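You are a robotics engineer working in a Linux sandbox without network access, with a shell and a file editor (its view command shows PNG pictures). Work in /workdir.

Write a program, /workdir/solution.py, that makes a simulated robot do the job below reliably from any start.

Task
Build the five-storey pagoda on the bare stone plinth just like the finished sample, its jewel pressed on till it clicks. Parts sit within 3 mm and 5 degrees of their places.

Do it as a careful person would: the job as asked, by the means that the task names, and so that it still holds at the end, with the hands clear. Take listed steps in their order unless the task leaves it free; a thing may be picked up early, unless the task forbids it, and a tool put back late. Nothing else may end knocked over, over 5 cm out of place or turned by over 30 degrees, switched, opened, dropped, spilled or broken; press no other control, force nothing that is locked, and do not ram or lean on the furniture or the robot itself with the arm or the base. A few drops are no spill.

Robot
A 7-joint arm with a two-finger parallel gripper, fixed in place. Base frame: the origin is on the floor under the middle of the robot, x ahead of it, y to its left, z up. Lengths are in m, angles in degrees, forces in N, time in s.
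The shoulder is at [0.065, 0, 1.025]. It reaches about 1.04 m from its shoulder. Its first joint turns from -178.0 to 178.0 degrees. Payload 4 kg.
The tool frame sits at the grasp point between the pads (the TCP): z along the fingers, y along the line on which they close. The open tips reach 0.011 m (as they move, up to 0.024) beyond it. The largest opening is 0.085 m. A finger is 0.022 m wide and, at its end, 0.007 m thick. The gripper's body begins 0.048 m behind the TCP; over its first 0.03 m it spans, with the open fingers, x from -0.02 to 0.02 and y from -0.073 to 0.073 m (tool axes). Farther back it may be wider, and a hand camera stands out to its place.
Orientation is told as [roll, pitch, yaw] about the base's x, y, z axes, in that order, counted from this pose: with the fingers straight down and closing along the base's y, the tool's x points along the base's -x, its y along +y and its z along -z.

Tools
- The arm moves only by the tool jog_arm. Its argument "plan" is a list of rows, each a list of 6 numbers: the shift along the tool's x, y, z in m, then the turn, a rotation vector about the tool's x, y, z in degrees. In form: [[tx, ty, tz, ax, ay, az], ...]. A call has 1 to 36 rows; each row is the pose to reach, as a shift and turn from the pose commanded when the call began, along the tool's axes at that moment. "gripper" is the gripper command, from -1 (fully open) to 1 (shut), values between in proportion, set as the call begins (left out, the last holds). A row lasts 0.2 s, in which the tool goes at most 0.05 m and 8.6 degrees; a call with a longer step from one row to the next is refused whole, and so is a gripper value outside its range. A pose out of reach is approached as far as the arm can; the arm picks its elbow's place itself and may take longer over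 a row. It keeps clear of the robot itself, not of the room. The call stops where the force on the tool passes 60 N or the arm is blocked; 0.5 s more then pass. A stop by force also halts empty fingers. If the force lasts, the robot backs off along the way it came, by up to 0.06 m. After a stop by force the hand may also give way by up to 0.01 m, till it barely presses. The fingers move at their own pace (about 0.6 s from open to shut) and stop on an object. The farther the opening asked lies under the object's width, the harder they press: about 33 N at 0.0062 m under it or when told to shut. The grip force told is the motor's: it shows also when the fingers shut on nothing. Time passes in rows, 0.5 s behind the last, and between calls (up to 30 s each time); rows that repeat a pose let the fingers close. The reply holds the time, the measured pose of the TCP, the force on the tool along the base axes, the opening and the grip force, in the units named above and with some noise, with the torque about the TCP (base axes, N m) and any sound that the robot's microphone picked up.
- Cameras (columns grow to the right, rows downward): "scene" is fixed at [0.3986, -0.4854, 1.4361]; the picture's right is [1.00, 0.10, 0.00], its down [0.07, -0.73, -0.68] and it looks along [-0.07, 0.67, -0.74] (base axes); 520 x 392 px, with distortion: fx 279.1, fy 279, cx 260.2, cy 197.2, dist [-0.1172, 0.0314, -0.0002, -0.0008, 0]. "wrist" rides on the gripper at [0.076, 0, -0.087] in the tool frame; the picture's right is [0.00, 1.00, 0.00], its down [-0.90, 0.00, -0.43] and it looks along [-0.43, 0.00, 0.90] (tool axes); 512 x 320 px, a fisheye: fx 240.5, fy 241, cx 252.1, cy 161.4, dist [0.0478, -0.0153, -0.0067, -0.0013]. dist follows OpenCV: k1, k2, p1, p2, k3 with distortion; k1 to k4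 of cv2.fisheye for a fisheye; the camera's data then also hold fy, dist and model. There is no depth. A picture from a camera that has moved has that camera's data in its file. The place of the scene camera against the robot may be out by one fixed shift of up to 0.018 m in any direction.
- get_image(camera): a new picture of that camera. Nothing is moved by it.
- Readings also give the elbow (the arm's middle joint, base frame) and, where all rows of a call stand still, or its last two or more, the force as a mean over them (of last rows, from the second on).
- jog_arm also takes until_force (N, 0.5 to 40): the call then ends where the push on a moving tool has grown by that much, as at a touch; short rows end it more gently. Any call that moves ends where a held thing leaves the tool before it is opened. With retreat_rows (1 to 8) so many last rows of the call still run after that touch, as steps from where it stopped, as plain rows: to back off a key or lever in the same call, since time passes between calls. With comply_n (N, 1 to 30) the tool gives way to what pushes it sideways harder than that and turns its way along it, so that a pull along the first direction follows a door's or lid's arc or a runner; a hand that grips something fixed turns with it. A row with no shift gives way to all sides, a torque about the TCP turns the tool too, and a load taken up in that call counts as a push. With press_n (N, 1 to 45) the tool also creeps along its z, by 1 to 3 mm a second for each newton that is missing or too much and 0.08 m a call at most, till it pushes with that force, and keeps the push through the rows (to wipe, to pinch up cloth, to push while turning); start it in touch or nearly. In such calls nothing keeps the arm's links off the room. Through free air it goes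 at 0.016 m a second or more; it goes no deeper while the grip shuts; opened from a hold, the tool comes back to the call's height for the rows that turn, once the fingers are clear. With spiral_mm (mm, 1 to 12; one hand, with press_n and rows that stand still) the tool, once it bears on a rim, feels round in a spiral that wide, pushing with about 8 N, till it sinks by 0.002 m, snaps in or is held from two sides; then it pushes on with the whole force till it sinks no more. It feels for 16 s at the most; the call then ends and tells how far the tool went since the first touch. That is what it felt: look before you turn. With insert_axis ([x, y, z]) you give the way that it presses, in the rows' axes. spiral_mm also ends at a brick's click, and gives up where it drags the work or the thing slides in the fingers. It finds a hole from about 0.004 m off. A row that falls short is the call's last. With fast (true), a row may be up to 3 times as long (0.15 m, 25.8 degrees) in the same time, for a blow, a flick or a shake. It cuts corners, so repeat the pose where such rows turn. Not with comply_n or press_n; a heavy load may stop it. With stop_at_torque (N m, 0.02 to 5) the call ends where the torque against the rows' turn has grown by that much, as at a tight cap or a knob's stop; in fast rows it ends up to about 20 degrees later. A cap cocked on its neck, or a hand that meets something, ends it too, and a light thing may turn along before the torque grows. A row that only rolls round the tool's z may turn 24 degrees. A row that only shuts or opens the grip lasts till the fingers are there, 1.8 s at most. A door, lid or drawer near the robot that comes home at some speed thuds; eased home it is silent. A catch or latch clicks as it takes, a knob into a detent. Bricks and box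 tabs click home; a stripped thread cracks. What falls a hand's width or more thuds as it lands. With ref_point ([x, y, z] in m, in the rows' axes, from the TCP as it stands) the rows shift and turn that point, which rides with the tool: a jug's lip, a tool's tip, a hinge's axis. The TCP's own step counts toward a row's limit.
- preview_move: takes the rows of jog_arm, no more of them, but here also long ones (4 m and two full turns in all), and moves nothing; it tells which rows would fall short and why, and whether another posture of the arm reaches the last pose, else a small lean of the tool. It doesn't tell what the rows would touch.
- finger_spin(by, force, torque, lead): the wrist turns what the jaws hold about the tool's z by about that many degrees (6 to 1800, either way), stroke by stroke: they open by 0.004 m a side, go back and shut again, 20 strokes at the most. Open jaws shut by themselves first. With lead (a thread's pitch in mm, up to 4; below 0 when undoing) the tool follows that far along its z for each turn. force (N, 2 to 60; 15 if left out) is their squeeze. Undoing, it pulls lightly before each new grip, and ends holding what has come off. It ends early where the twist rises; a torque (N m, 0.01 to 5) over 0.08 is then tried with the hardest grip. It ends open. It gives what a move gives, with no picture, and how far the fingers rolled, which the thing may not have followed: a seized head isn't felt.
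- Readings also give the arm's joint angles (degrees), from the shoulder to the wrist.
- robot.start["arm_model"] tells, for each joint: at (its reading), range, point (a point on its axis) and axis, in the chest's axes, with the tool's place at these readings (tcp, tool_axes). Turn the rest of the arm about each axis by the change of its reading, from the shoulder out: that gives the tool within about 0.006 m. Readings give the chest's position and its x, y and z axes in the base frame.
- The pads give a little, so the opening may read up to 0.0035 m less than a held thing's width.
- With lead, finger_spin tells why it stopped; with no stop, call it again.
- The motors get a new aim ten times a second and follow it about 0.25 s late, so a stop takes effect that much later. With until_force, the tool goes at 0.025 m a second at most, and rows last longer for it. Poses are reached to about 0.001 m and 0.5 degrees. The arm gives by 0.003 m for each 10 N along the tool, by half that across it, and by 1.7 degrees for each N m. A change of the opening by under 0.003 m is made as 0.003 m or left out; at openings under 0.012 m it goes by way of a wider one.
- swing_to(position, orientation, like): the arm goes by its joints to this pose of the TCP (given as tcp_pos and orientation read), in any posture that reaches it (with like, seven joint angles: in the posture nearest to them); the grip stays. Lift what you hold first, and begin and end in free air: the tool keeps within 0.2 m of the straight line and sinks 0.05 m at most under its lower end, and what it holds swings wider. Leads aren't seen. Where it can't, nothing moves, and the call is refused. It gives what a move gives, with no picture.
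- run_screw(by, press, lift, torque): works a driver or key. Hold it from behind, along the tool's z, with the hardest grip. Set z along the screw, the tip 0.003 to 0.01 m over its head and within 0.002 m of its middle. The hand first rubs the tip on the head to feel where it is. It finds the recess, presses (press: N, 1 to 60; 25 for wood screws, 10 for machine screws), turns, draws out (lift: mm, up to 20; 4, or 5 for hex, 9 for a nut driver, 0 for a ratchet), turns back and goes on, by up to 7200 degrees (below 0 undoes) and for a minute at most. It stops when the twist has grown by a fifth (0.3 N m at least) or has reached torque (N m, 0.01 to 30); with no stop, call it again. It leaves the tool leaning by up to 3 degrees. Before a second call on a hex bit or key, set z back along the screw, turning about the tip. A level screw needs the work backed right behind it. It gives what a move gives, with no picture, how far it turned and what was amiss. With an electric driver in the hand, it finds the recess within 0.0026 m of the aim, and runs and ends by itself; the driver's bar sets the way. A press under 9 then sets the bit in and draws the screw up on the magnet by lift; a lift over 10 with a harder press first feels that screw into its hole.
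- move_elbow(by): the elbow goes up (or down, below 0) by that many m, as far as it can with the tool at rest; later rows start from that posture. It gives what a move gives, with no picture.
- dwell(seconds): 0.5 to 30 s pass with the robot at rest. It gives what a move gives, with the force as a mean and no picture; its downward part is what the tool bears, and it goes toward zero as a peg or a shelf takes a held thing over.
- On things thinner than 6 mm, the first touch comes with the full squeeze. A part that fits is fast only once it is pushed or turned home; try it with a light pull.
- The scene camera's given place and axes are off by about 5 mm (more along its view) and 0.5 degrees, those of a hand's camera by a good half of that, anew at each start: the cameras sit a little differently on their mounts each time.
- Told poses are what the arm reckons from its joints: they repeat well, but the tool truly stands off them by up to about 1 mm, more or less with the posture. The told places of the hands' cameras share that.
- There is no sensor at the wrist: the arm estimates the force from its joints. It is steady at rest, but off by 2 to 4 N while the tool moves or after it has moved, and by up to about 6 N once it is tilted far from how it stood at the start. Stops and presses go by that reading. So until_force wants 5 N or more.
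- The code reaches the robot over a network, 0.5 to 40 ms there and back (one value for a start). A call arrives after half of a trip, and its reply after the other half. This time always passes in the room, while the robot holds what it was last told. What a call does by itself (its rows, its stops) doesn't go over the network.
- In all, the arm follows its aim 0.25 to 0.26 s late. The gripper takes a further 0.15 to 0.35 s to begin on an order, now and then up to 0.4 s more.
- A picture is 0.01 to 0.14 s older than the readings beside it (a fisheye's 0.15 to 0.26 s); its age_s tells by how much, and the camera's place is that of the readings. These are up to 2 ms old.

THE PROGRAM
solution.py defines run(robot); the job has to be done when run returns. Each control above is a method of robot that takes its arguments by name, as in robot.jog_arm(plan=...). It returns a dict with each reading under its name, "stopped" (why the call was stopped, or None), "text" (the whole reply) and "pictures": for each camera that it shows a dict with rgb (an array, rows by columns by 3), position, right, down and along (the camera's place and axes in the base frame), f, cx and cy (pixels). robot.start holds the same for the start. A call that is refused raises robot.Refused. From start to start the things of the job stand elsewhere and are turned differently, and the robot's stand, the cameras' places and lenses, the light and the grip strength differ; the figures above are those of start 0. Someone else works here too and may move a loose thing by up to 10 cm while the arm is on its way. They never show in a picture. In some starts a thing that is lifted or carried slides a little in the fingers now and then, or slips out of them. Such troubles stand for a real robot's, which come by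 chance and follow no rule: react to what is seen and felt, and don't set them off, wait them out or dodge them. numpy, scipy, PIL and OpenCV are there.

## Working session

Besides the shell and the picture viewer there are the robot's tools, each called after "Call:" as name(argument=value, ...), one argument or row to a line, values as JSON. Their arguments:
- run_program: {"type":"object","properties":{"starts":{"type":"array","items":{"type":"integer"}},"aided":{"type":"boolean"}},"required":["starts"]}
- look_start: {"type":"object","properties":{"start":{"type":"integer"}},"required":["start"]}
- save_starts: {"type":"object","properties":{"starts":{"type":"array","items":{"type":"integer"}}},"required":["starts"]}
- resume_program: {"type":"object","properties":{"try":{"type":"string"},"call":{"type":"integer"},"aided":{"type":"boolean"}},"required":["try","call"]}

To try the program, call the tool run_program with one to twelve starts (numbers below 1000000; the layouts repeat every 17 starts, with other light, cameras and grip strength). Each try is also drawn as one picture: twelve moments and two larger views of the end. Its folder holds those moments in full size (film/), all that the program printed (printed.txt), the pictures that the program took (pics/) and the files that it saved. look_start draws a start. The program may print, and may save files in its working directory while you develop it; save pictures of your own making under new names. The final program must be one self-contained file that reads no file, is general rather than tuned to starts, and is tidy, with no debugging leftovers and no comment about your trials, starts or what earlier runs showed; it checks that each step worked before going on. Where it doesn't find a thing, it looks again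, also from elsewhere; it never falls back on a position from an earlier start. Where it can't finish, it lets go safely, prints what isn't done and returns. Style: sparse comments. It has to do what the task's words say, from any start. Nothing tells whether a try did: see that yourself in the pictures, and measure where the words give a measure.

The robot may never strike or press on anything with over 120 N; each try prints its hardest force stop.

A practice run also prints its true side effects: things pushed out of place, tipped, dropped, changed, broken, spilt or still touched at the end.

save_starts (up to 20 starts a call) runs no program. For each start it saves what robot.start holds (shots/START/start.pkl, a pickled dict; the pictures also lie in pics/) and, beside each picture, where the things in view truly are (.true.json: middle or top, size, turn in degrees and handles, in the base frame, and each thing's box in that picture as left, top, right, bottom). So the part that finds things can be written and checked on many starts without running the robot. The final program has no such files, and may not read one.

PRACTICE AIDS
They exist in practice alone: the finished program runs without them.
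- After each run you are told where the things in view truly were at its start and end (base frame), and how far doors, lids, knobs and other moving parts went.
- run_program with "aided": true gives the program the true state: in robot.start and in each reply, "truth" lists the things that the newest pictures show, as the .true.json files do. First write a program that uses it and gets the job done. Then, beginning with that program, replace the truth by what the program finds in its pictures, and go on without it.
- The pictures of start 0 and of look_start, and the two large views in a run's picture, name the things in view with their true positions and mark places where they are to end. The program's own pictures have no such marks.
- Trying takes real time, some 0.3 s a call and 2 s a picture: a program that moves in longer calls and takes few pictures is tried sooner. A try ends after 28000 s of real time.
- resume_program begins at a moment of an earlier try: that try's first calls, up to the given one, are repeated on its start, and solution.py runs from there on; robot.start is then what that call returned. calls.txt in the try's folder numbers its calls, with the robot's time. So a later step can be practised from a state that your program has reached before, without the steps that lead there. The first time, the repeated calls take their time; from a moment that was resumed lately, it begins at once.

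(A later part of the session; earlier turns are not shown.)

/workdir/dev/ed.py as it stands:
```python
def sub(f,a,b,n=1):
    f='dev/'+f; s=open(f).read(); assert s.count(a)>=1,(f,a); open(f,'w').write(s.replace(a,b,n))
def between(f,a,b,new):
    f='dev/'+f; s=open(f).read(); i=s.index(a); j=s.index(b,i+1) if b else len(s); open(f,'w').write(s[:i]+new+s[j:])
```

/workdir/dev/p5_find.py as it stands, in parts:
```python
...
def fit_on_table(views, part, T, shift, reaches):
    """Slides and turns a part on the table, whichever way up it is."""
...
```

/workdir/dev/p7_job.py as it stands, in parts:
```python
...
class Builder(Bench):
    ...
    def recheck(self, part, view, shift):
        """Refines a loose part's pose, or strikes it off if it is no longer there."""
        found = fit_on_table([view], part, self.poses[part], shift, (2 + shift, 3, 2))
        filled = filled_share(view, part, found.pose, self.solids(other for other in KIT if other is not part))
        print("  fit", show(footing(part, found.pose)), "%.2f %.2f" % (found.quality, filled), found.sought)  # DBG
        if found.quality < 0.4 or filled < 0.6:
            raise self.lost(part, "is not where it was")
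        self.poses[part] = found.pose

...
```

```bash
cd /workdir && cat dev/p1_kit.py dev/p2_vision.py
```

```text
"""Builds the five-storey pagoda on its plinth, part by part, guided by the wrist camera."""
from collections import Counter
from contextlib import suppress
from dataclasses import dataclass
from functools import cached_property
from itertools import product

import cv2
import numpy as np
from scipy import ndimage
from scipy.optimize import linear_sum_assignment
from scipy.sparse.csgraph import dijkstra
from scipy.spatial.transform import Rotation

MM = 1e-3
UP = np.array([0.0, 0.0, 1.0])
TABLE_GUESS = 0.73


class Trouble(Exception):
    """The job cannot go on."""


class Setback(Exception):
    """A step went wrong and can be tried again."""


# ---------------------------------------------------------------- frames

def frame(position, rotation=np.eye(3)):
    T = np.eye(4)
    T[:3, :3], T[:3, 3] = rotation, position
    return T


def upright(position, yaw):
    cos, sin, _ = heading(yaw)
    return frame(position, [[cos, -sin, 0], [sin, cos, 0], [0, 0, 1]])


def apply(T, points):
    return points @ T[:3, :3].T + T[:3, 3]


def nudge(step):
    return frame(step[:3], Rotation.from_rotvec(step[3:]).as_matrix())


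def yaw_of(T):
    return np.degrees(np.arctan2(T[1, 0], T[0, 0]))


def lean_of(T):
    return np.degrees(np.arccos(np.clip(T[2, 2], -1, 1)))


def wrap(angle, period=360):
    return (angle + period / 2) % period - period / 2


def heading(angle):
    return np.array([np.cos(np.radians(angle)), np.sin(np.radians(angle)), 0.0])


def spread(x, y, z, roll, pitch, yaw):
    """Standard deviations of a pose, from mm and degrees."""
    return np.r_[np.array([x, y, z]) * MM, np.radians([roll, pitch, yaw])]


# ---------------------------------------------------------------- the kit

def block(*rings):
    corners = (1, 1), (-1, 1), (-1, -1), (1, -1)
    return np.array([(x * w / 2, y * w / 2, z) for w, z in rings for x, y in corners]) * MM


def turned(*rings):
    return np.array([heading(a) * w / 2 + UP * z for w, z in rings for a in range(0, 360, 12)]) * MM


def fin(yaw):
    profile = (10.2, 0), (11, 9.5), (3, 15.5)
    plate = [(s * r, t, z) for r, z in profile for s in (1, -1) for t in (0.8, -0.8)]
    return apply(upright([0, 0, 0], yaw), np.array(plate) * MM)


def tenon(width, bottom, top):
    return "wood", block((width, bottom), (width, top - 2), (width - 4, top))


@dataclass(eq=False)
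class Part:
    """Sizes are in mm. Layers are convex solids, from the bottom up, in m."""
    kind: str
    name: str
    layers: list
    rise: float     # where the next part comes to rest
    grip: float     # width between the pads
    floor: float    # how low the finger tips go
    square: bool = True
    grip_turn: float = 0

    def __post_init__(self):
        points = np.concatenate([v for _, v in self.layers])
        self.height = points[:, 2].max()
        self.radius = np.hypot(points[:, 0], points[:, 1]).max()
        self.half = np.abs(points[:, :2]).max()
        self.rise, self.grip, self.floor = self.rise * MM, self.grip * MM, self.floor * MM

    def fallen(self):
        """The poses, other than upright, in which it can come to rest on a table."""
        if self.kind in ("plinth", "roof"):
            return []
        droop = 8.5 if self.kind == "mast" else 0
        turns = [Rotation.from_euler("zy", [roll, 90 + droop], degrees=True).as_matrix()
                 for roll in ((0, 30, 60) if self.grip_turn else (0,))]
        poses = [frame([-self.height / 2, 0, self.half], turn) for turn in turns]
        return poses + [frame(UP * self.height, np.diag([1, -1, -1]))] * (self.kind in ("storey", "bead"))


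def make_kit():
    kit = [Part("plinth", "plinth", [("stone", block((124, 0), (124, 10), (104, 20))), tenon(40, 20, 32)], 20, 0, 0)]
    sizes = zip(("largest", "large", "medium", "small", "smallest"), (55, 50, 45, 40, 35), (32, 24, 24, 24, 24),
                (38, 33, 28, 24, 20), (104, 95, 86, 77, 68), (35, 30, 26, 22, 18))
    for size, width, height, peg, eaves, ridge in sizes:
        walls = "red", block((width, 0), (width, height))
        tiles = "slate", block((width, 0), (eaves, 4), (eaves, 9), (ridge + 8, 17))
        kit.append(Part("storey", size + " storey", [walls, tenon(peg, height, height + 6)], height, width, 5))
        kit.append(Part("roof", size + " roof", [tiles, tenon(ridge, 17, 29)], 17, ridge, 18.7))
    foot = [("gold", block((25.5, 0), (25.7, 15.6))), ("gold", turned((10, 16), (10, 22), (8, 23)))]
    mast = [("gold", turned((23.5, 0), (23.2, 6.6), (20, 10.5), (12, 13.5))),
            ("gold", turned((5.3, 13.5), (5.3, 68.5), (3, 71.3)))]
    collar = [("green", turned((18.5, 0), (22, 3), (22, 10)))]
    sleeve = [("gold", turned((19.4, 0), (15.2, 24.8)))]
    flame = [("gold", turned((14, 0), (9.5, 3))), ("gold", turned((9.5, 3), (9.5, 16))),
             ("gold", fin(0)), ("gold", fin(90))]
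    jewel = [("gold", turned((12.5, 0), (15.2, 5), (15.9, 9), (14.3, 12), (7, 16), (0.5, 19)))]
    return kit + [Part("foot", "spire foot", foot, 16, 26, 3),
                  Part("mast", "mast", mast, 14, 6, 19, square=False),
                  Part("bead", "lotus collar", collar, 10, 22, 1.8, square=False),
                  Part("bead", "nine-ring sleeve", sleeve, 25, 19, 1.8, square=False),
                  Part("bead", "flame ornament", flame, 17, 20.5, 1.8, grip_turn=56),
                  Part("jewel", "jewel", jewel, 19, 16, 1.8, square=False)]


KIT = make_kit()
PLINTH, MAST, FLAME, JEWEL = KIT[0], KIT[12], KIT[15], KIT[16]


def posed(part, T):
    layers = [(material, apply(T, vertices)) for material, vertices in part.layers]
    return layers if lean_of(T) < 45 else layers[::-1]


def footing(part, T):
    """An upright frame under the middle of a part, turned with it."""
    vertices = np.concatenate([solid for _, solid in posed(part, T)])
    along = T[:, 2] if 45 < lean_of(T) < 135 else T[:, 0]
    return upright([*apply(T, UP * part.height / 2)[:2], vertices[:, 2].min()], np.degrees(np.arctan2(along[1], along[0])))


# ---------------------------------------------------------------- pictures

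NEUTRAL, WARM, RED, GREEN = range(4)
COLOUR = {"wood": WARM, "gold": WARM, "red": RED, "green": GREEN, "slate": NEUTRAL, "stone": NEUTRAL}
GOLDEN = 0.48   # gold is yellower than this (log of green over blue), wood is paler


def grow(mask, pixels):
    kernel = cv2.getStructuringElement(cv2.MORPH_ELLIPSE, (2 * pixels + 1,) * 2)
    return cv2.dilate(mask.astype(np.uint8), kernel) > 0


def hull_of(mask):
    return cv2.fillConvexPoly(np.uint8(mask), cv2.convexHull(cv2.findNonZero(np.uint8(mask))), 1) > 0


def mat_tint(rgb):
    """The colour of the table's mat: that of the even patch which surrounds the most coloured things."""
    soft = np.log(cv2.GaussianBlur(rgb.astype(np.float32), (0, 0), 1.5) + 8)
    light = soft[..., 1]
    labels = ndimage.label(~grow((np.hypot(*np.gradient(light)) > 0.022) | (light < np.log(50)), 1))[0]
    best, most = None, 2
    for label in np.flatnonzero(np.bincount(labels.ravel())[1:] > 3000) + 1:
        patch, hull = rgb[labels == label].astype(np.float32) + 1, hull_of(labels == label)
        tint = np.median(patch / patch[:, 1:2], axis=0)
        things = ndimage.label(~grow((soft - np.log(tint)) @ [1, 0, -1] < 0.3, 1))[0]
        count = len(np.setdiff1d(things[hull], things[~hull]))
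        if count > most:
            best, most = tint, count
    return best


class View:
    """A fisheye picture, balanced so that the mat is grey, with the hand that was in it."""

    def __init__(self, picture, tint, mount, hand):
        self.image = picture["rgb"].astype(np.float32) / tint
        self.size = np.array(self.image.shape[1::-1])
        u, _, v = np.linalg.svd(np.array([picture[axis] for axis in ("right", "down", "along")], float).T)
        self.told = frame(picture["position"], u @ v)
        self.focus = np.array([picture["f"], picture["fy"]], float)
        self.middle = np.array([picture["cx"], picture["cy"]], float)
        self.dist = np.array(picture["dist"], float)
        self.hand, self.load, self.aim = hand, (), None
        self.remount(mount)
        self.sort_colours()
        self.image[self.glare()] = 235, 200, 90
        self.sort_colours()

    def sort_colours(self):
        r, g, b = np.log(cv2.GaussianBlur(self.image, (0, 0), 0.7) + 12).transpose(2, 0, 1)
        self.colour = np.full(r.shape, NEUTRAL, np.uint8)
        self.colour[(r - b > 0.3) & (g - b > 0.12) & (r - g > -0.05)] = WARM
        sheen = g > np.log(120)
        self.colour[(r - g > 0.33) & (r - g > 1.1 * (g - b)) | sheen & (r - g > 0.17) & (r - g > 2.2 * (g - b))] = RED
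        self.colour[(g - r > 0.25) | sheen & (g - r > 0.1) & (g - b > 0.03)] = GREEN
        self.yellow = g - b

    def glare(self):
        """Where gold shines white: small bright patches that border on deep yellow."""
        light = self.image[..., 1]
        labels, count = ndimage.label((light > max(185, 1.3 * np.median(light))) & (self.colour == NEUTRAL))
        around = cv2.dilate(labels.astype(np.float32), np.ones((7, 7), np.uint8)).astype(int) * (labels == 0)
        border, golden = (np.bincount(around[where], minlength=count + 1) for where in (around > 0, self.yellow > GOLDEN))
        shines = (golden > 0.03 * border) & (np.bincount(labels.ravel()) < 3000) & (np.arange(count + 1) > 0)
        return shines[labels]

    def remount(self, mount):
        camera = self.told @ nudge(mount)
        self.eye, self.axes = camera[:3, 3], camera[:3, :3]

    def bend(self, angle):
        return angle * np.polyval(np.r_[self.dist[::-1], 1], angle * angle)

    def project(self, points):
        q = (points - self.eye) @ self.axes
        r = np.hypot(q[..., 0], q[..., 1]) + 1e-12
        angle = np.minimum(np.arctan2(r, q[..., 2]), 1.45)
        return q[..., :2] * (self.bend(angle) / r)[..., None] * self.focus + self.middle

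    def on_level(self, pixels, z):
        x = (np.asarray(pixels, float) - self.middle) / self.focus
        r = np.linalg.norm(x, axis=-1, keepdims=True) + 1e-12
        angles = np.linspace(0, 1.45, 300)
        angle = np.interp(r, self.bend(angles), angles)
        rays = np.concatenate([x / r * np.sin(angle), np.cos(angle)], axis=-1) @ self.axes.T
        return self.eye + rays * ((z - self.eye[2]) / np.minimum(rays[..., 2:], -0.02))

    def inside(self, pixels, margin=3):
        in_frame = np.all((pixels >= margin) & (pixels <= self.size - 1 - margin), axis=-1)
        return in_frame & (np.linalg.norm((pixels - self.middle) / self.focus, axis=-1) < 1.04)

    def paint(self, layers, canvas=None):
        """Draws (value, convex solid) pairs, later ones over earlier ones."""
        canvas = np.zeros(self.colour.shape, np.uint8) if canvas is None else canvas
        for value, vertices in layers:
            hull = Silhouette(self, vertices, vertices.mean(axis=0))
            rim = self.project(hull.points(np.arange(0, hull.lengths.sum(), 1.0))[0])
            cv2.fillPoly(canvas, [np.round(rim * 16).astype(np.int32)], int(value), shift=4)
        return canvas

    def covered(self, solids=()):
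        """Where the hand or one of these solids hides the view."""
        return self.paint([(1, solid) for solid in solids], self.blind.copy()) > 0

    @cached_property
    def pixels(self):
        return np.stack(np.meshgrid(*map(np.arange, self.size)), axis=-1)

    @cached_property
    def blind(self):
        return self.paint([(1, solid) for solid in self.hand], (~self.inside(self.pixels, 1)).astype(np.uint8))

    @cached_property
    def mat(self):
        """Where the bare mat shows: wide, even patches of its own grey."""
        soft = np.log(cv2.GaussianBlur(self.image, (0, 0), 1.5) + 8)
        r, g, b = soft.transpose(2, 0, 1)
        even = (np.hypot(*np.gradient(g)) < 0.022) & (np.abs(r - b) < 0.06) & (np.abs(r + b - 2 * g) < 0.07)
        even = ~grow(~even | (g < np.log(50)) | self.covered(), 1)
        count, labels, stats, _ = cv2.connectedComponentsWithStats(even.astype(np.uint8), connectivity=4)
        areas = stats[:, cv2.CC_STAT_AREA]
        warmth, light = (np.bincount(labels.ravel(), x.ravel(), count) / np.maximum(areas, 1) for x in (r - b, g))
        good = (np.abs(warmth) < 0.038) & (areas > 400) & (np.arange(count) > 0)
        main = np.argmax(areas * good)
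        return grow((good & (np.abs(light - light[main]) < 0.3) & (areas > areas[main] / 12))[labels], 3)


class Silhouette:
    """The outline of a convex solid, in a pinhole view that is aimed at a point."""

    def __init__(self, view, vertices, aim):
        along = (aim - view.eye) / np.linalg.norm(aim - view.eye)
        right = np.cross(view.axes[:, 1], along)
        right /= np.linalg.norm(right)
        self.view, self.basis = view, np.array([right, np.cross(along, right), along]).T
        flat = self.flatten(vertices)
        order = cv2.convexHull(flat.astype(np.float32), returnPoints=False)[:, 0]
        self.starts, self.ends = vertices[order], vertices[np.roll(order, -1)]
        sides = flat[np.roll(order, -1)] - flat[order]
        self.lengths = np.linalg.norm(sides, axis=1) + 1e-9
        self.normals = sides[:, ::-1] * [1, -1] / self.lengths[:, None]
        self.offsets = (flat[order] * self.normals).sum(axis=1)

    def flatten(self, points):
        q = (points - self.view.eye) @ self.basis
        return q[:, :2] / np.maximum(q[:, 2:], 1e-3) * self.view.focus[0]

    def points(self, distances):
        """Points along the outline, their tangents, and whether they are clear of the corners."""
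        marks = np.r_[0, np.cumsum(self.lengths)]
        side = np.clip(np.searchsorted(marks, distances) - 1, 0, len(self.lengths) - 1)
        run, length = distances - marks[side], self.lengths[side]
        tangents = self.ends[side] - self.starts[side]
        smooth = (length < 8) | (np.minimum(run, length - run) > 1.5)
        return self.starts[side] + tangents * (run / length)[:, None], tangents, smooth

    def outside_by(self, points):
        return (self.flatten(points) @ self.normals.T - self.offsets).max(axis=1)


def outline(view, layers, beneath, covered):
    """Visible points where the colour changes at a layer's edge: points, tangents, kinds of edge."""
    aim = layers[-1][1].mean(axis=0)
    stack = list(beneath) + list(layers)
    hulls = [Silhouette(view, vertices, aim) for _, vertices in stack]
    found = []
    for k in range(len(beneath), len(stack)):
        material, hull = stack[k][0], hulls[k]
        if COLOUR[material] == NEUTRAL:
            continue
        points, tangents, keep = hull.points(np.arange(0.75, hull.lengths.sum(), 1.5))
        if material == "red":   # the windows of a wall that is seen aslant blur its lower edge
            low, high = sorted(stack[k][1][[0, 4]], key=lambda corner: corner[2])
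            wall = high - low
            keep &= (wall[2] < 0.01) | ((points - low) @ wall > 0.1 * wall @ wall) | (hull.outside_by(points + wall) < -16)
        behind = np.full(len(points), NEUTRAL)
        for q, other in enumerate(hulls):
            gap = other.outside_by(points)
            if q > k:
                keep &= gap > 1.5
            elif q < k:
                behind[gap < 0] = COLOUR[stack[q][0]]
                keep &= (COLOUR[stack[q][0]] == NEUTRAL) | (np.abs(gap) > 1.5)
        pixels = view.project(points)
        keep &= (behind != COLOUR[material]) & view.inside(pixels, 5)
        u, v = np.round(pixels[keep]).astype(int).T
        keep[keep] = ~covered[v, u]
        kinds = np.where(behind == RED, NEUTRAL, COLOUR[material])
        found.append((points[keep], tangents[keep], kinds[keep]))
    return [np.concatenate(column) for column in zip(*found)]


# For each kind of edge, the two colour channels whose difference drops going outward (first: wood on red).
CONTRAST = np.array([(1, 0), (0, 2), (0, 1), (1, 0)])


def find_edges(view, points, tangents, kinds, reach):
    """Seeks each edge along its normal. Gives where it is, the normal, and whether it was found."""
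    pixels = view.project(points)
    along = view.project(points + tangents * 1e-3) - pixels
    along /= np.linalg.norm(along, axis=1, keepdims=True) + 1e-12
    normals = along[:, ::-1] * [1, -1]
    steps = np.arange(-reach - 1.5, reach + 1.6, 0.25)
    profiles = 0
    for shift in (-0.7, 0, 0.7):
        at = ((pixels + along * shift)[:, None] + normals[:, None] * steps[:, None]).astype(np.float32)
        profiles = profiles + cv2.remap(view.image, at[..., 0], at[..., 1], cv2.INTER_CUBIC) / 3
    rows = np.arange(len(points))
    high, low = (np.maximum(profiles[rows, :, channel], 0) for channel in CONTRAST[kinds].T)
    ratio = (high - low) / (high + low + 30)
    drop, steps = ratio[:, :-8] - ratio[:, 8:], steps[4:-4]
    peak = (drop * np.exp(-0.5 * (steps / (1.5 * reach)) ** 2)).argmax(axis=1)
    level = high - low * np.where(kinds == NEUTRAL, 0, 1.25)[:, None]
    slope = (level[:, :-6] - level[:, 6:])[:, 1:-1] * (np.abs(steps - steps[peak, None]) <= 1.5)
    slope = np.maximum(slope - 0.5 * slope.max(axis=1, keepdims=True), 0)
    offset = (slope * steps).sum(axis=1) / (slope.sum(axis=1) + 1e-9)
    return pixels + normals * offset[:, None], normals, (drop[rows, peak] > 0.045) & (slope.sum(axis=1) > 0)


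class Edges:
    """The edges of a part as they were found in one view."""

    def __init__(self, view, layers, T, reach, beneath, covered):
        points, tangents, kinds = outline(view, [(m, apply(T, v)) for m, v in layers], beneath, covered)
        self.view, self.sought = view, len(points)
        self.points, self.pixels, self.normals = np.zeros((0, 3)), np.zeros((0, 2)), np.zeros((0, 2))
        if self.sought:
            pixels, normals, found = find_edges(view, points, tangents, kinds, reach)
            self.points = apply(np.linalg.inv(T), points[found])
            self.pixels, self.normals = pixels[found], normals[found]

    def misfit(self, T):
        return ((self.view.project(apply(T, self.points)) - self.pixels) * self.normals).sum(axis=1)


def settle(misfit, x, sigma, scale):
    """One robust least-squares step on parameters that are believed to be 0 within sigma."""
    r = misfit(x)
    J = np.array([(misfit(x + step) - r) / 1e-5 for step in np.eye(len(x)) * 1e-5]).T
    dx = np.zeros(len(x))
    for round_ in range(8):
        weights = 0.5 / (1 + ((r + J @ dx) / (scale * (3 if round_ < 2 else 1))) ** 2)
        dx = -np.linalg.solve((J.T * weights) @ J + np.diag(sigma ** -2), (J.T * weights) @ r + x / sigma ** 2)
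    return x + dx


@dataclass
class Fit:
    pose: np.ndarray
    quality: float      # the share of the outline that lies on an edge
    sought: int


def fit(views, layers, T, sigma, reaches=(6, 4, 2.5, 2), beneath=()):
    """Moves a model, within sigma along its own axes, till its outline lies on the edges in the views."""
    covers = [view.covered(view.load) for view in views]
    x = np.zeros(6)
    for reach in reaches:
        edges = [Edges(view, layers, T @ nudge(x), reach, beneath, cover) for view, cover in zip(views, covers)]

        def misfit(step):
            return np.concatenate([e.misfit(T @ nudge(step)) for e in edges])

        x = settle(misfit, x, sigma, reach / 4)
    sought = sum(e.sought for e in edges)
    return Fit(T @ nudge(x), np.exp(-(misfit(x) / 0.9) ** 2).sum() / max(sought, 12), sought)
```

```bash
cd /workdir && cat dev/p3a_hand.py dev/p3b_arm.py dev/p4_space.py
```

```text
# ---------------------------------------------------------------- the hand

FINGERS_DOWN = np.diag([-1.0, 1.0, -1.0])
FULL_OPENING = 0.085


def tip_reach(opening):
    """How far the tips stand beyond the TCP: the fingers swing on links."""
    link = 0.05715
    return 0.024 - link * (1 - np.sqrt(1 - (opening / 2 / link - 0.103) ** 2))


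def hand_solids(tool, opening):
    """Convex solids around the fingers, their links and the palm."""
    half, tip = opening / 2 / MM, tip_reach(opening) / MM
    solids = [[(x, y, z) for x in (-39, 39) for y in (-45, 45) for z in (-73, -66)]]
    for side in (1, -1):
        for rings in (((12, half - 0.7, half + 8.5, tip + 1), (12, half - 0.7, half + 10, tip - 40)),
                      ((15, half + 5, half + 18, tip - 32), (21, half + 3, half + 33, tip - 56)),
                      ((21, half - 3, half + 33, tip - 45), (21, 4, half / 2 + 50, -66))):
            solids.append([(s * x, side * y, z) for x, y0, y1, z in rings for s in (1, -1) for y in (y0, y1)])
    return [apply(tool, np.array(solid, float) * MM) for solid in solids]


def tool_frame(reading):
    turn = Rotation.from_euler("xyz", reading["orientation"], degrees=True).as_matrix()
    return frame(reading["tcp_pos"], turn @ FINGERS_DOWN)


def hand_spheres(opening):
    """Rows of x, y, z, radius in the tool frame: fingers, links, palm, wrist and camera."""
    half, tip = opening / 2 / MM, tip_reach(opening) / MM
    spheres = [(0, 0, -z, 48) for z in (110, 145, 185, 225, 265, 310)] + [(72, 0, -105, 34)]
    for side in (1, -1):
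        spheres += [(x, side * (half + 4), tip - z, 4.5) for x in (-7, 7) for z in (5, 15, 28)]
        spheres += [(0, side * (half + 16), tip - 50, 20), (0, side * (half / 2 + 28), -62, 24)]
    return np.array(spheres) * MM


# ---------------------------------------------------------------- the arm

SHOULDER = np.array([0.063, 0.0, 1.025])
UPPER_ARM, FOREARM, WRIST = 0.4208, 0.3143, 0.3095


def unit(vectors):
    return vectors / (np.linalg.norm(vectors, axis=-1, keepdims=True) + 1e-12)


def angle_between(a, b):
    return np.degrees(np.arccos(np.clip((unit(a) * unit(b)).sum(axis=-1), -1, 1)))


def azimuth(points):
    return np.degrees(np.arctan2(points[..., 1], points[..., 0] - SHOULDER[0]))


def hand_at(position, facing, tilt):
    """A tool pose. The camera stands out toward `facing`, and the fingers tilt that way."""
    return tools_of(np.r_[position, 0, tilt, facing][None])[0]


def tools_of(stances):
    tools = np.tile(np.eye(4), (len(stances), 1, 1))
    turns = Rotation.from_euler("xyz", stances[:, 3:] - [0, 0, 180], degrees=True)
    tools[:, :3, :3], tools[:, :3, 3] = turns.as_matrix() @ FINGERS_DOWN, stances[:, :3]
    return tools


def stance_of(tool):
    """Position, roll, tilt and facing; the facing is wound so that the last joint stays in its range."""
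    roll, tilt, yaw = Rotation.from_matrix(tool[:3, :3] @ FINGERS_DOWN).as_euler("xyz", degrees=True)
    outward = azimuth(tool[:3, 3])
    return np.r_[tool[:3, 3], roll, tilt, outward + wrap(yaw + 180 - outward)]


def shifted(T, shift):
    return frame(shift) @ T


def steps_between(start, end, step, turn):
    return max(np.linalg.norm(end[:3] - start[:3]) / step, np.linalg.norm(end[3:] - start[3:]) / turn)


def between(stances, step, turn):
    """Evenly spaced stances along straight legs, without the first."""
    legs = [np.linspace(a, b, int(steps_between(a, b, step, turn)) + 2)[1:] for a, b in zip(stances, stances[1:])]
    return np.concatenate(legs)


def posture(tools):
    """Wrists, elbows, and the ease of each pose: 1 is easy, below 0 out of reach. The elbow leans with the hand."""
    fingers = tools[:, :3, 2]
    wrist = tools[:, :3, 3] - WRIST * fingers
    span, out = np.linalg.norm(wrist - SHOULDER, axis=1), unit(wrist - SHOULDER)
    along = np.minimum((UPPER_ARM ** 2 - FOREARM ** 2 + span ** 2) / (2 * span), UPPER_ARM)[:, None]
    aside = unit(np.cross(np.cross(fingers, out), out))
    elbow = SHOULDER + out * along + aside * np.sqrt(UPPER_ARM ** 2 - along ** 2)
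    bend = angle_between(fingers, out) - angle_between(wrist - elbow, out)
    roll = np.abs(wrap(np.degrees(np.arctan2(tools[:, 1, 0], tools[:, 0, 0])) - azimuth(wrist)))
    margins = ((0.724 - span) / 0.04, (span - 0.28) / 0.05, (110 - bend) / 12, (bend - 4) / 20,
               (150 - roll) / 50, (aside[:, 2] - 0.1) / 0.4)
    return wrist, elbow, np.minimum(np.min(margins, axis=0), 1)


class Arm:
    def __init__(self, robot):
        self.robot, self.reading = robot, robot.start
        self.dropped = False    # whether a thing has left the fingers since they last shut or opened
        self.clicked = False

    @property
    def tool(self):
        return tool_frame(self.reading)

    @property
    def opening(self):
        return float(np.clip(self.reading["opening"], 0, FULL_OPENING))

    @property
    def tangled(self):
        """Whether the wrist has flipped over."""
        *_, twist, bend, _ = self.reading["joint angles"]
        return bend < 0 or abs(twist) > 120

    def jog(self, tools, **options):
        """Runs one row for each pose and tells why the call stopped early, if it did."""
        steps = np.linalg.inv(self.tool) @ np.array(tools)
        turns = Rotation.from_matrix(steps[:, :3, :3]).as_rotvec(degrees=True)
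        self.reading = self.robot.jog_arm(plan=np.c_[steps[:, :3, 3], turns].tolist(), **options)
        self.dropped |= "left the tool" in (self.reading["stopped"] or "")
        self.clicked |= any(sound in str(self.reading.get("heard")) for sound in ("snap", "click"))
        return self.reading["stopped"]

    def grip(self, opening):
        self.jog([self.tool] * 4, gripper=1 - 2 * min(opening, FULL_OPENING) / FULL_OPENING)
        self.dropped = False

    def follow(self, stances, step=0.03, turn=6.5):
        """Goes along straight legs, slowing at the end. Tells whether it got there."""
        path = between([stance_of(self.tool), *stances], step, turn)
        before = path[-2] if len(path) > 1 else stance_of(self.tool)
        slowing = [path[-1] + (before - path[-1]) * share for share in (0.4, 0.1, 0, 0)]
        path = np.concatenate([path[:-1], slowing])
        for rows in np.array_split(path, len(path) // 26 + 1):
            stopped = self.jog(tools_of(between([stance_of(self.tool), *rows], 0.04, 8)))
            if stopped or steps_between(stance_of(self.tool), rows[-1], 0.02, 8) > 1:
                return False
        return steps_between(stance_of(self.tool), path[-1], 0.006, 3) < 1

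    def sweep(self, tool):
        """Goes round the shoulder to a pose at the same height and distance."""
        here, there = stance_of(self.tool), stance_of(tool)
        arc = np.linspace(here, there, 8)[1:]
        radius = np.linalg.norm((there[:3] - SHOULDER)[:2])
        arc[:, :2] = SHOULDER[:2] + unit(arc[:, :2] - SHOULDER[:2]) * radius
        self.follow(arc)

    def unwind(self, tool):
        """Goes to a pose in free air and takes the posture with the elbow up."""
        *position, roll, tilt, facing = stance_of(tool).tolist()
        try:
            self.reading = self.robot.swing_to(position=position, orientation=[roll, tilt, wrap(facing - 180)],
                                               like=[facing, 10, 0, 100, 0, 55, 0])
        except self.robot.Refused:
            self.follow([stance_of(tool)])

    def feel(self, tool, force, step):
        """Goes straight to a pose, or till it is stopped twice at one place. Tells whether it was."""
        stop = None
        for _ in range(10):
            path = between([stance_of(self.tool), stance_of(tool)], step, 3)
            if not self.jog(tools_of(path[:36]), until_force=force):
                if len(path) <= 36:
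                    return False
            elif self.dropped or self.clicked or stop is not None and np.linalg.norm(self.tool[:3, 3] - stop) < 1.2 * MM:
                break
            else:
                stop = self.tool[:3, 3]
        return True

    def press(self, forces):
        """Pushes straight down from a touch, harder each time, till something clicks."""
        touch = self.tool
        for force in forces:
            if not self.clicked and not self.dropped and (touch - self.tool)[2, 3] < 0.003:
                path = between([stance_of(self.tool), stance_of(shifted(touch, -UP * (0.003 + 0.0003 * force)))], 0.0007, 3)
                self.jog(tools_of(path[:36]), until_force=force)
                report(self, "press %d" % force, touch)  # DBG


# ---------------------------------------------------------------- free space

def load_spheres(part, hold):
    """Spheres in the tool frame around the underside and the top of a part that is held at `hold`."""
    radius = max(part.half / 4, 6 * MM)
    marks = np.linspace(-1, 1, 5 if part.half > 0.02 else 2) * (part.half - radius / 2)
    centres = np.array([(x, y, radius) for x in marks for y in marks] + [(0, 0, part.height - radius)])
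    return np.c_[apply(hold, centres), np.full(len(centres), radius)]


class Space:
    """What the arm has to keep clear of: parts, tall things on the table, and the scene camera."""

    def __init__(self, table, floor, ground, overhead, placed):
        self.table, self.floor, self.ground, self.overhead = table, floor, ground, overhead
        boxes = [(9, 9, 1, 0, 0, 0, 0)]
        for part, T in placed:
            base = footing(part, T)
            for _, vertices in posed(part, np.linalg.inv(base) @ T):
                low, high = vertices.min(axis=0), vertices.max(axis=0)
                boxes.append((*apply(base, (low + high) / 2)[:2], *base[:2, 0], *(high - low)[:2] / 2, base[2, 3] + high[2]))
        self.boxes = np.array(boxes, np.float32).T

    def beside(self, points):
        """The squared level distances of points from each box."""
        x, y, cos, sin, half_x, half_y, _ = self.boxes
        dx, dy = points[..., :1] - x, points[..., 1:2] - y
        return (np.maximum(np.abs(dx * cos + dy * sin) - half_x, 0) ** 2
                + np.maximum(np.abs(dy * cos - dx * sin) - half_y, 0) ** 2)

    def clutter(self, points, radius):
        """0 over bare mat with room for a part of this radius, up to 1 over other things, 2 off the table."""
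        scatter = 0.012 + 0.08 * np.maximum(points[..., 2] - self.table, 0)
        room = np.minimum(np.sqrt(self.beside(points).min(axis=-1)), self.ground.lookup(self.ground.room, points))
        overhang = radius / 2 + 2 * scatter - self.ground.inset(points)
        return np.clip((radius + scatter - room) / (2 * scatter), 0, 1) + np.clip(overhang / 0.025, 0, 2)

    def lane(self, start, goal, radius):
        """Places between two stances that lead over the bare mat as far as possible."""
        cells = self.ground.cells[::4, ::4].reshape(-1, 3)
        detour = sum(np.linalg.norm(cells[:, :2] - end[:2], axis=1) for end in (start, goal))
        usable = ((self.ground.inset(cells) > 0.02) & (self.ground.lookup(self.ground.room, cells) > 0.07)
                  & (detour < np.linalg.norm((goal - start)[:2]) + 0.15))
        nodes = np.r_[[start[:3], goal[:3]], cells[usable]] * [1, 1, 0]
        lengths = np.linalg.norm(nodes[:, None] - nodes, axis=-1)
        clutter = self.clutter(nodes, radius)
        weights = lengths * (1 + 3 * (clutter[:, None] + clutter)) * np.where(lengths < 0.046, 1, 100)
        previous = dijkstra(weights + 1e-9, indices=1, return_predecessors=True)[1]
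        path = [0]
        while path[-1] != 1:
            path.append(previous[path[-1]])
        return cv2.approxPolyDP(np.float32(nodes[path, None, :2]), 0.007, False)[:, 0]

    def gaps(self, tools, spheres):
        """The least distance from anything, for each tool pose."""
        wrist, elbow, _ = posture(tools)
        forearm = wrist[:, None] + (elbow - wrist)[:, None] * np.linspace(0.2, 1, 5)[:, None]
        centres = np.concatenate([spheres[:, :3] @ tools[:, :3, :3].transpose(0, 2, 1) + tools[:, None, :3, 3],
                                  forearm], axis=1).astype(np.float32)
        gap = np.sqrt((self.beside(centres) + np.maximum(centres[..., 2:] - self.boxes[6], 0) ** 2).min(axis=-1))
        gap = np.minimum(gap, self.ground.distance(centres, self.table))
        gap = np.minimum(gap, np.linalg.norm(centres - self.overhead, axis=-1) - 0.06)
        radii = np.r_[spheres[:, 3], [0.06] * 5]
        return (np.minimum(gap, centres[..., 2] - self.floor + 0.014 * (radii < 0.015)) - radii).min(axis=1)

    def cost(self, tools, spheres, margin=0.015):
        """For each pose: 0 if it is easy and clear, over 100 if it is out of reach or touches something."""
        tools = np.array(tools)
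        gap, ease = self.gaps(tools, spheres), posture(tools)[2]
        return (4 * np.maximum(1 - gap / margin, 0) ** 2 + 100 * (gap < 0)
                + 2 * (1 - ease) ** 2 + 300 * (ease < 0))

    def ways(self, start, goal, lane):
        """Ways between two stances: straight, over the top, drawn toward the robot, or along a lane."""
        def inward(stance, pull, height):
            return np.r_[stance[:2] - heading(azimuth(stance))[:2] * pull, max(stance[2], height), stance[3:]]

        yield [start, goal]
        for height in self.table + np.array([0.04, 0.07, 0.09, 0.11, 0.15, 0.2, 0.26, 0.32, 0.38, 0.42]):
            for pulls in ((0, 0), (0, 0.07), (0.07, 0), (0.07, 0.07), (0, 0.14), (0.14, 0), (0.14, 0.14), (0.22, 0.22)):
                first, last = inward(start, pulls[0], height), inward(goal, pulls[1], height)
                yield [start, first, last, goal]
                if max(start[4], goal[4]) > 30:
                    steep = [np.r_[end[:4], min(end[4], 10), end[5]] for end in (first, last)]
                    yield [start, first, *steep, last, goal]
                if abs(first[2] - last[2]) > 0.03:
                    low, high = (first, last) if first[2] < last[2] else (last, first)
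                    yield [start, first, np.r_[low[:2], high[2], low[3:]], last, goal]
            if lane is not None:
                run = np.r_[0, np.cumsum(np.linalg.norm(np.diff(lane, axis=0), axis=1) + 1e-6)]
                level = max(height, min(start[2], goal[2]))
                for turned_by in (1, 0.5):
                    angles = start[3:] + np.outer(np.minimum(run / run[-1] / turned_by, 1), (goal - start)[3:])
                    yield [start, *np.c_[lane, np.full(len(lane), level), angles], goal]

    def route(self, start, goal, spheres, load_radius=None):
        """The corners of a short, clear way between two stances. A load goes low and over the bare mat."""
        def effort(way):
            length = sum(steps_between(a, b, 0.1, 60) for a, b in zip(way, way[1:]))
            if load_radius is None:
                return length
            path = between(way, 0.02, 12)
            return length + (0.6 * self.clutter(path, load_radius) + path[:, 2] - self.table).sum()

        ways = list(self.ways(start, goal, None if load_radius is None else self.lane(start, goal, load_radius)))
        efforts = [effort(way) for way in ways]
        ends = self.cost(tools_of(np.array([start, goal])), spheres, 0.03)
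        best, least = None, min(efforts) + 70
        for k in np.argsort(efforts):
            if efforts[k] > least:
                break
            path = between(ways[k], 0.012, 6)
            near = [np.exp(-(np.linalg.norm(path[:, :3] - end[:3], axis=1) / 0.04) ** 4) for end in (start, goal)]
            costs = np.maximum(self.cost(tools_of(path), spheres, 0.03) - ends @ near, 0)
            total = efforts[k] + costs.max() + 0.2 * costs.sum()
            if total < least:
                best, least = ways[k], total
        if best is None:
            raise Setback("no clear way for the arm")
        if load_radius is not None: print("   carry", len(best), "z %.3f" % (best[1][2] - self.table), "clutter %.1f/%d" % (self.clutter(between(best, 0.02, 12), load_radius).sum(), len(between(best, 0.02, 12))))  # DBG
        return best[1:]
```

```bash
cd /workdir && cat dev/p5_find.py; cat dev/build.py; cat dev/simbatch.sh
```

```text
# ---------------------------------------------------------------- finding things

class Ground:
    """A map of the table top: the bare mat, its borders, and where tall things stand."""
    CELL, HALF, TALL = 0.005, 1.2, 0.34

    def __init__(self, views, table):
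        marks = np.arange(-self.HALF, self.HALF, self.CELL)
        self.cells = np.stack(np.meshgrid(marks, marks, [table], indexing="ij"), axis=-1)[:, :, 0]
        self.bare, self.seen = np.zeros((2, len(marks), len(marks)), bool)
        for view in views:
            pixels = view.project(self.cells)
            shown = view.inside(pixels) & (np.linalg.norm(self.cells - view.eye, axis=-1) < 2 * (view.eye[2] - table))
            u, v = np.round(pixels[shown]).astype(int).T
            self.bare[shown] |= view.mat[v, u]
            self.seen[shown] |= ~view.covered()[v, u]
        labels = ndimage.label(grow(self.bare, 2))[0]
        if not labels.any():
            raise Trouble("the table was not seen")
        self.bare &= labels == 1 + np.bincount(labels.ravel())[1:].argmax()
        points = self.cells[self.bare]
        angles = azimuth(points.mean(axis=0)) + np.arange(-45, 45, 0.25)
        depths = np.array([heading(angle) for angle in angles]) @ points.T
        self.facing = angles[np.argmin(depths.mean(axis=1) - np.percentile(depths, 2, axis=1))]
        self.out, self.across = heading(self.facing), heading(self.facing + 90)
        self.near = np.percentile(points @ self.out, 2) - 0.005
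        self.ends = np.percentile(points @ self.across, [0.3, 99.7]) + [-0.003, 0.003]
        self.mark_tall([])

    def inset(self, points):
        """How far points lie inside the front and the ends of the mat."""
        side = points[..., :3] @ self.across
        return np.min([points[..., :3] @ self.out - self.near, side - self.ends[0], self.ends[1] - side], axis=0)

    def mark_tall(self, discs):
        """Takes for tall what hides the mat from the back on, but for these (place, radius) discs."""
        depth = self.cells @ self.out - self.near
        hidden = (self.inset(self.cells) > 0.015) & ~self.bare & (self.seen | (depth > 0.2))
        for place, radius in discs:
            hidden &= np.linalg.norm((self.cells - place)[..., :2], axis=-1) > radius
        labels = ndimage.label(~grow(~hidden, 4))[0]
        tall = grow(np.isin(labels, labels[depth > 0.45]) & (labels > 0), 6) & hidden
        self.room = (ndimage.distance_transform_edt(~tall) - ndimage.distance_transform_edt(tall)) * self.CELL

    def lookup(self, layer, points):
        index = np.clip(np.round((points[..., :2] + self.HALF) / self.CELL).astype(int), 0, len(layer) - 1)
        return layer[index[..., 0], index[..., 1]]

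    def distance(self, points, table):
        """From the tall things, which narrow a little as they rise."""
        height = points[..., 2] - table
        aside = np.maximum(self.lookup(self.room, points) + 0.09 * np.minimum(height, self.TALL), 0)
        return np.hypot(aside, np.maximum(height - self.TALL, 0))

    def open_share(self, place, radius):
        ring = place + np.array([heading(a) for a in range(0, 360, 10)]) * radius
        on_mat = self.inset(ring) > 0
        return self.lookup(self.bare, ring)[on_mat].sum() / max(on_mat.sum(), 1)


@dataclass
class Spot:
    """A coloured patch on the table."""
    view: View
    mask: np.ndarray
    shown: np.ndarray   # where in the view it could have been made out
    colour: int
    place: np.ndarray
    doubt: float        # below 1 if it was seen whole and from near by
    other_views: tuple = ()


def spots_in(views, ground, table, known):
    """The patches that no known part accounts for, each in its best view."""
    spots = []
    for view in views:
        inset, blind = ground.inset(view.on_level(view.pixels, table)), view.covered()
        shown = (inset > -0.04) & ~blind & ~grow(view.paint([(1, solid) for solid in known]), 3)
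        rim = (inset < 0.006) & (view.colour == WARM) & (view.yellow < GOLDEN)
        free = shown & ~rim
        for colour in (RED, GREEN, WARM):
            patches = ndimage.binary_fill_holes(~grow(~grow((view.colour == colour) & free, 1), 1))
            labels, count = ndimage.label(patches)
            for label in np.flatnonzero(np.bincount(labels.ravel())[1:] > 25) + 1:
                mask = hull_of(labels == label) if colour == RED else labels == label
                place = view.on_level(view.pixels[mask].mean(axis=0), table + 0.018)
                distance = np.linalg.norm(place - view.eye)
                size = np.sqrt(mask.sum()) * distance / view.focus[0]
                if not 0.009 < size < 0.13 or np.linalg.norm(place - SHOULDER) > 1.05 or ground.inset(place) < -0.015:
                    continue
                free &= ~grow(mask, 1)
                cut = 0.8 * (grow(mask, 2) & blind).any() + 0.2 * (grow(mask, 2) & ~shown).any()
                if max(ground.open_share(place, radius) for radius in (0.03, 0.05, 0.09)) > 0.4:
                    doubt = distance ** 2 / (view.eye[2] - table) / 0.36 + cut
                    spots.append(Spot(view, mask, shown, colour, place, doubt))
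    best = []
    for spot in sorted(spots, key=lambda spot: spot.doubt):
        if not any(other.view is not spot.view and covers(other, spot) for other in best):
            best.append(spot)
    return best


def covers(better, spot):
    """Whether a spot is only another sight of a better one."""
    points = spot.view.on_level(spot.view.pixels[spot.mask], spot.place[2])
    pixels = better.view.project(points)
    u, v = np.clip(np.round(pixels).astype(int), 0, better.view.size - 1).T
    return np.linalg.norm(better.place - spot.place) < 0.02 or grow(better.mask, 3)[v, u].mean() > 0.3


def shape_of(view, part, T):
    return view.paint([(COLOUR[material] != NEUTRAL, solid) for material, solid in posed(part, T)]) > 0


def filled_share(view, part, T, others):
    """How much of a part's shape shows colour; 1 if the shape is mostly hidden."""
    shape = shape_of(view, part, T)
    shown = shape & ~view.covered(others)
    return (view.colour[shown] != NEUTRAL).mean() if shown.sum() > 0.5 * shape.sum() else 1.0


def overlap(a, b):
    return (a & b).sum() / max((a | b).sum(), 1)


def slack(part, shift, turn, rise=0.01):
    """How far an upright part may be off, in mm and degrees."""
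    return spread(shift, shift, rise, 0.01, 0.01, turn if part.square else 0.01)


def fit_on_table(views, part, T, shift, reaches):
    """Slides and turns a part on the table, whichever way up it is."""
    base = footing(part, T)
    rest = np.linalg.inv(base) @ T
    sigma = spread(shift, shift, 0.5, 0.01, 0.01, 3 * shift) if 45 < lean_of(T) < 135 else slack(part, shift, 2 * shift)
    found = fit(views, posed(part, rest), base, sigma, reaches)
    return Fit(found.pose @ rest, found.quality, found.sought)


def match(spot, part, table, rest):
    """How well a part that rests in this way explains a spot, from 0 to 1, and its pose."""
    view = spot.view

    def shape(T):
        return shape_of(view, part, T) & spot.shown

    def centred(yaw):
        T = upright([*spot.place[:2], table], yaw) @ rest
        for _ in range(4):
            pixels = view.pixels[shape(T)]
            step = spot.place - view.on_level(pixels.mean(axis=0), spot.place[2]) if len(pixels) else np.zeros(3)
            T = shifted(T, step)
            if np.linalg.norm(step) < 0.002:
                break
        return T

    colour = next(COLOUR[material] for material, _ in part.layers if COLOUR[material] != NEUTRAL)
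    if colour != spot.colour or not 0.45 < shape(centred(0)).sum() / spot.mask.sum() < 1.9:
        return 0, None
    on_side = 45 < lean_of(rest) < 135
    yaws = range(0, 360 if on_side else 90 if part.square else 1, 15)
    best = max(yaws, key=lambda yaw: overlap(shape(centred(yaw)), spot.mask))
    reaches = (8, 6) * bool(spot.other_views) + (4, 3, 2.5, 2)
    fits = [fit_on_table([view, *spot.other_views], part, centred(yaw), 5, reaches)
            for yaw in ((best, best + 180) if on_side else (best,))]
    found = max(fits, key=lambda found: found.quality)
    score = (found.quality + overlap(shape(found.pose), spot.mask)) / 2
    if colour == WARM and (np.percentile(view.yellow[spot.mask], 70) > GOLDEN) != (part.layers[-1][0] == "gold"):
        score *= 0.7
    if spot.other_views: print("   match", part.name, "%.2f q %.2f" % (score, found.quality), "lean %.0f" % lean_of(rest), show(footing(part, found.pose)))  # DBG
    return score, found.pose


def identify(spots, parts, table, handled):
    """The poses of the parts that were found among the spots. Spots with more views may be fallen parts."""
    def best_match(spot, part):
        results = [match(spot, part, table, np.eye(4))]
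        for rest in part.fallen() * bool(spot.other_views):
            score, T = match(spot, part, table, rest)
            results.append((score - (0.01 if part in handled else 0.12), T))
        return max(results, key=lambda result: result[0])

    if not spots or not parts:
        return {}
    matches = [[best_match(spot, part) for part in parts] for spot in spots]
    scores = np.array([[score for score, _ in row] for row in matches])
    pairs = zip(*linear_sum_assignment(np.maximum(scores - 0.5, 0), maximize=True))
    return {parts[k]: matches[i][k][1] for i, k in pairs if scores[i, k] > 0.55}


def calibrate(views, poses, table):
    """Finds how the camera sits on the hand, and the table's height, from many sights of the square parts."""
    parts = [part for part in poses if part.kind in ("plinth", "roof", "storey")]
    sights = [(i, k) for i, view in enumerate(views) for k, part in enumerate(parts)
              if np.linalg.norm(poses[part][:3, 3] - view.eye) < 0.3]
    sigma = np.r_[spread(3, 3, 3, 0.4, 0.4, 0.4), 0.01, [0.01, 0.01, 0.1] * len(parts), [0.3 * MM] * 3 * len(views)]

    def pose(x, i, k):
        dx, dy, turn = x[7 + 3 * k:10 + 3 * k]
        sway = x[7 + 3 * len(parts):].reshape(-1, 3)[i]
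        T = poses[parts[k]]
        return upright(np.r_[T[:2, 3] + [dx, dy], table + x[6]] + sway, yaw_of(T) + np.degrees(turn))

    def misfit(x):
        for view in views:
            view.remount(x[:6])
        return np.concatenate([e.misfit(pose(x, i, k)) for e, (i, k) in zip(edges, sights)]) * 0.4

    x = np.zeros(len(sigma))
    for reach in (9, 6, 4, 2.5, 2):
        for view in views:
            view.remount(x[:6])
        edges = [Edges(views[i], parts[k].layers, pose(x, i, k), reach, (), views[i].covered()) for i, k in sights]
        x = settle(misfit, x, sigma, reach / 10)
    print("calib", x[:7] * 1000, "rms", np.median(np.abs(misfit(x))) / 0.4, len(sights), "sway", x[7 + 3 * len(parts):].std() * 1000)  # DBG
    return x[:6], table + x[6]


import glob,sys,os
H=os.path.dirname(os.path.abspath(__file__))
src=''.join(open(f).read() for f in sorted(glob.glob(H+'/p[0-9]*.py')))
if 'final' in sys.argv: src=''.join(l for l in src.splitlines(True) if '# DBG' not in l)
else: src+='\n\n'+open(H+'/dbg.py').read()
for a in sys.argv[1:]:
    if a.endswith('.py'): src+='\n\n'+open(a).read()
compile(src,'solution','exec'); open(H+'/../solution.py','w').write(src); print(len(src.splitlines()),'lines')
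#!/bin/bash
# usage: simbatch.sh seed slip moves starts...
seed=$1; slip=$2; moves=$3; shift 3
for s in "$@"; do echo $s; done | xargs -P ${P:-1} -I{} sh -c "OMP_NUM_THREADS=1 python dev/sim.py {} $seed $slip $moves > /tmp/simlog/{}_$seed.txt 2>&1"
```

```bash
cd /workdir && python - <<'EOF'
import sys
sys.path.insert(0,'dev')
from ed import *
sub('p7_job.py','''        found = fit_on_table([view], part, self.poses[part], shift, (2 + shift, 3, 2))
        filled''','''        found = fit_on_table([view], part, self.poses[part], shift, (2 + shift, 3, 2))
        if found.quality < 0.6:
            wider = fit_on_table([view], part, self.poses[part], 2 * shift, (4 * shift, 3 * shift, 2 * shift, 3, 2))
            found = wider if wider.quality > found.quality + 0.1 else found
        filled''')
sub('p7_job.py','if found.quality < 0.4 or filled < 0.6:','if found.quality < 0.4 or filled < 0.6 or found.quality + filled < 1.25:')
EOF
python dev/build.py; grep -h "^  fit" runs/02[3-5]_start*/trace.txt | awk '{print $(NF-2), $(NF-1), $(NF-2)+$(NF-1)}' | sort -k3 -n | head -20; ls /tmp/simg*.pkl | wc -l
```

```text
1660 lines
0.00 0.00 0
0.03 0.00 0.03
0.28 0.67 0.95
0.38 0.65 1.03
0.42 0.70 1.12
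0.46 0.72 1.18
0.37 0.84 1.21
0.39 0.83 1.22
0.41 0.84 1.25
0.39 0.90 1.29
0.40 0.90 1.3
0.40 0.91 1.31
0.44 0.87 1.31
0.44 0.88 1.32
0.49 0.84 1.33
0.49 0.85 1.34
0.49 0.86 1.35
0.50 0.85 1.35
0.52 0.85 1.37
0.54 0.85 1.39
17
```

```bash
cd /workdir && for f in runs/02[3-5]_start*/trace.txt; do awk -v f=$f '/^==/{p=$0} /^  fit/{ if ($(NF-2)+$(NF-1) < 1.36) print f, p, $(NF-2), $(NF-1), $NF}' $f; done; mkdir -p /tmp/simlog; (time P=2 dev/simbatch.sh 41 0.3 0.03 0 1 2 3 4 5 6 7 8 9 10 11 12 13 14 15 16) 2>&1 | tail -3; grep -h -E "RESULT|Stopped|BAD|Traceback" /tmp/simlog/*_41.txt
```

```text
runs/023_start4/trace.txt == medium storey 211.9 0.00 0.00 342
runs/023_start4/trace.txt == mast 502.3 0.49 0.86 172
runs/023_start4/trace.txt == nine-ring sleeve 592.3 0.44 0.87 97
runs/023_start5/trace.txt == nine-ring sleeve 751.4 0.49 0.84 71
runs/023_start5/trace.txt == nine-ring sleeve 751.4 0.37 0.84 90
runs/023_start5/trace.txt == nine-ring sleeve 785.2 0.49 0.85 72
runs/023_start5/trace.txt == nine-ring sleeve 785.2 0.39 0.83 89
runs/023_start5/trace.txt == nine-ring sleeve 819.2 0.50 0.85 71
runs/023_start5/trace.txt == nine-ring sleeve 819.2 0.41 0.84 89
runs/023_start6/trace.txt == mast 463.9 0.39 0.90 180
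runs/023_start6/trace.txt == mast 490.4 0.40 0.90 178
runs/023_start6/trace.txt == mast 518.3 0.40 0.91 179
runs/023_start7/trace.txt == large storey 245.8 0.42 0.70 234
runs/023_start7/trace.txt == large storey 245.8 0.28 0.67 412
runs/025_start11/trace.txt == largest storey 93.4 0.46 0.72 283
runs/025_start11/trace.txt == largest storey 93.4 0.38 0.65 490
runs/025_start11/trace.txt == largest roof 155.2 0.03 0.00 163
runs/025_start13/trace.txt == largest storey 106.3 0.44 0.88 490
real	5m2.799s
user	9m15.055s
sys	0m12.145s
Stopped: the table was not found.
RESULT 0 41 tower 1 clicked False off 0.0 t 85 real 4
RESULT 10 41 tower 17 clicked True off 1.4 t 638 real 31
RESULT 11 41 tower 17 clicked True off 1.3 t 954 real 42
RESULT 12 41 tower 17 clicked True off 1.1 t 776 real 35
RESULT 13 41 tower 17 clicked True off 1.1 t 653 real 59
Stopped: the table was not seen.
RESULT 14 41 tower 1 clicked False off 0.0 t 8 real 0
RESULT 15 41 tower 17 clicked True off 1.1 t 600 real 33
RESULT 16 41 tower 17 clicked True off 1.3 t 1154 real 52
Stopped: the table was not found.
RESULT 1 41 tower 1 clicked False off 0.0 t 83 real 4
RESULT 2 41 tower 17 clicked True off 1.3 t 806 real 39
RESULT 3 41 tower 17 clicked True off 1.2 t 786 real 47
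RESULT 4 41 tower 17 clicked True off 1.0 t 799 real 44
RESULT 5 41 tower 17 clicked True off 1.2 t 626 real 40
RESULT 6 41 tower 17 clicked True off 1.8 t 961 real 49
Stopped: the table was not seen.
RESULT 7 41 tower 1 clicked False off 0.0 t 8 real 0
RESULT 8 41 tower 17 clicked True off 1.4 t 855 real 41
RESULT 9 41 tower 17 clicked True off 1.3 t 766 real 46
```

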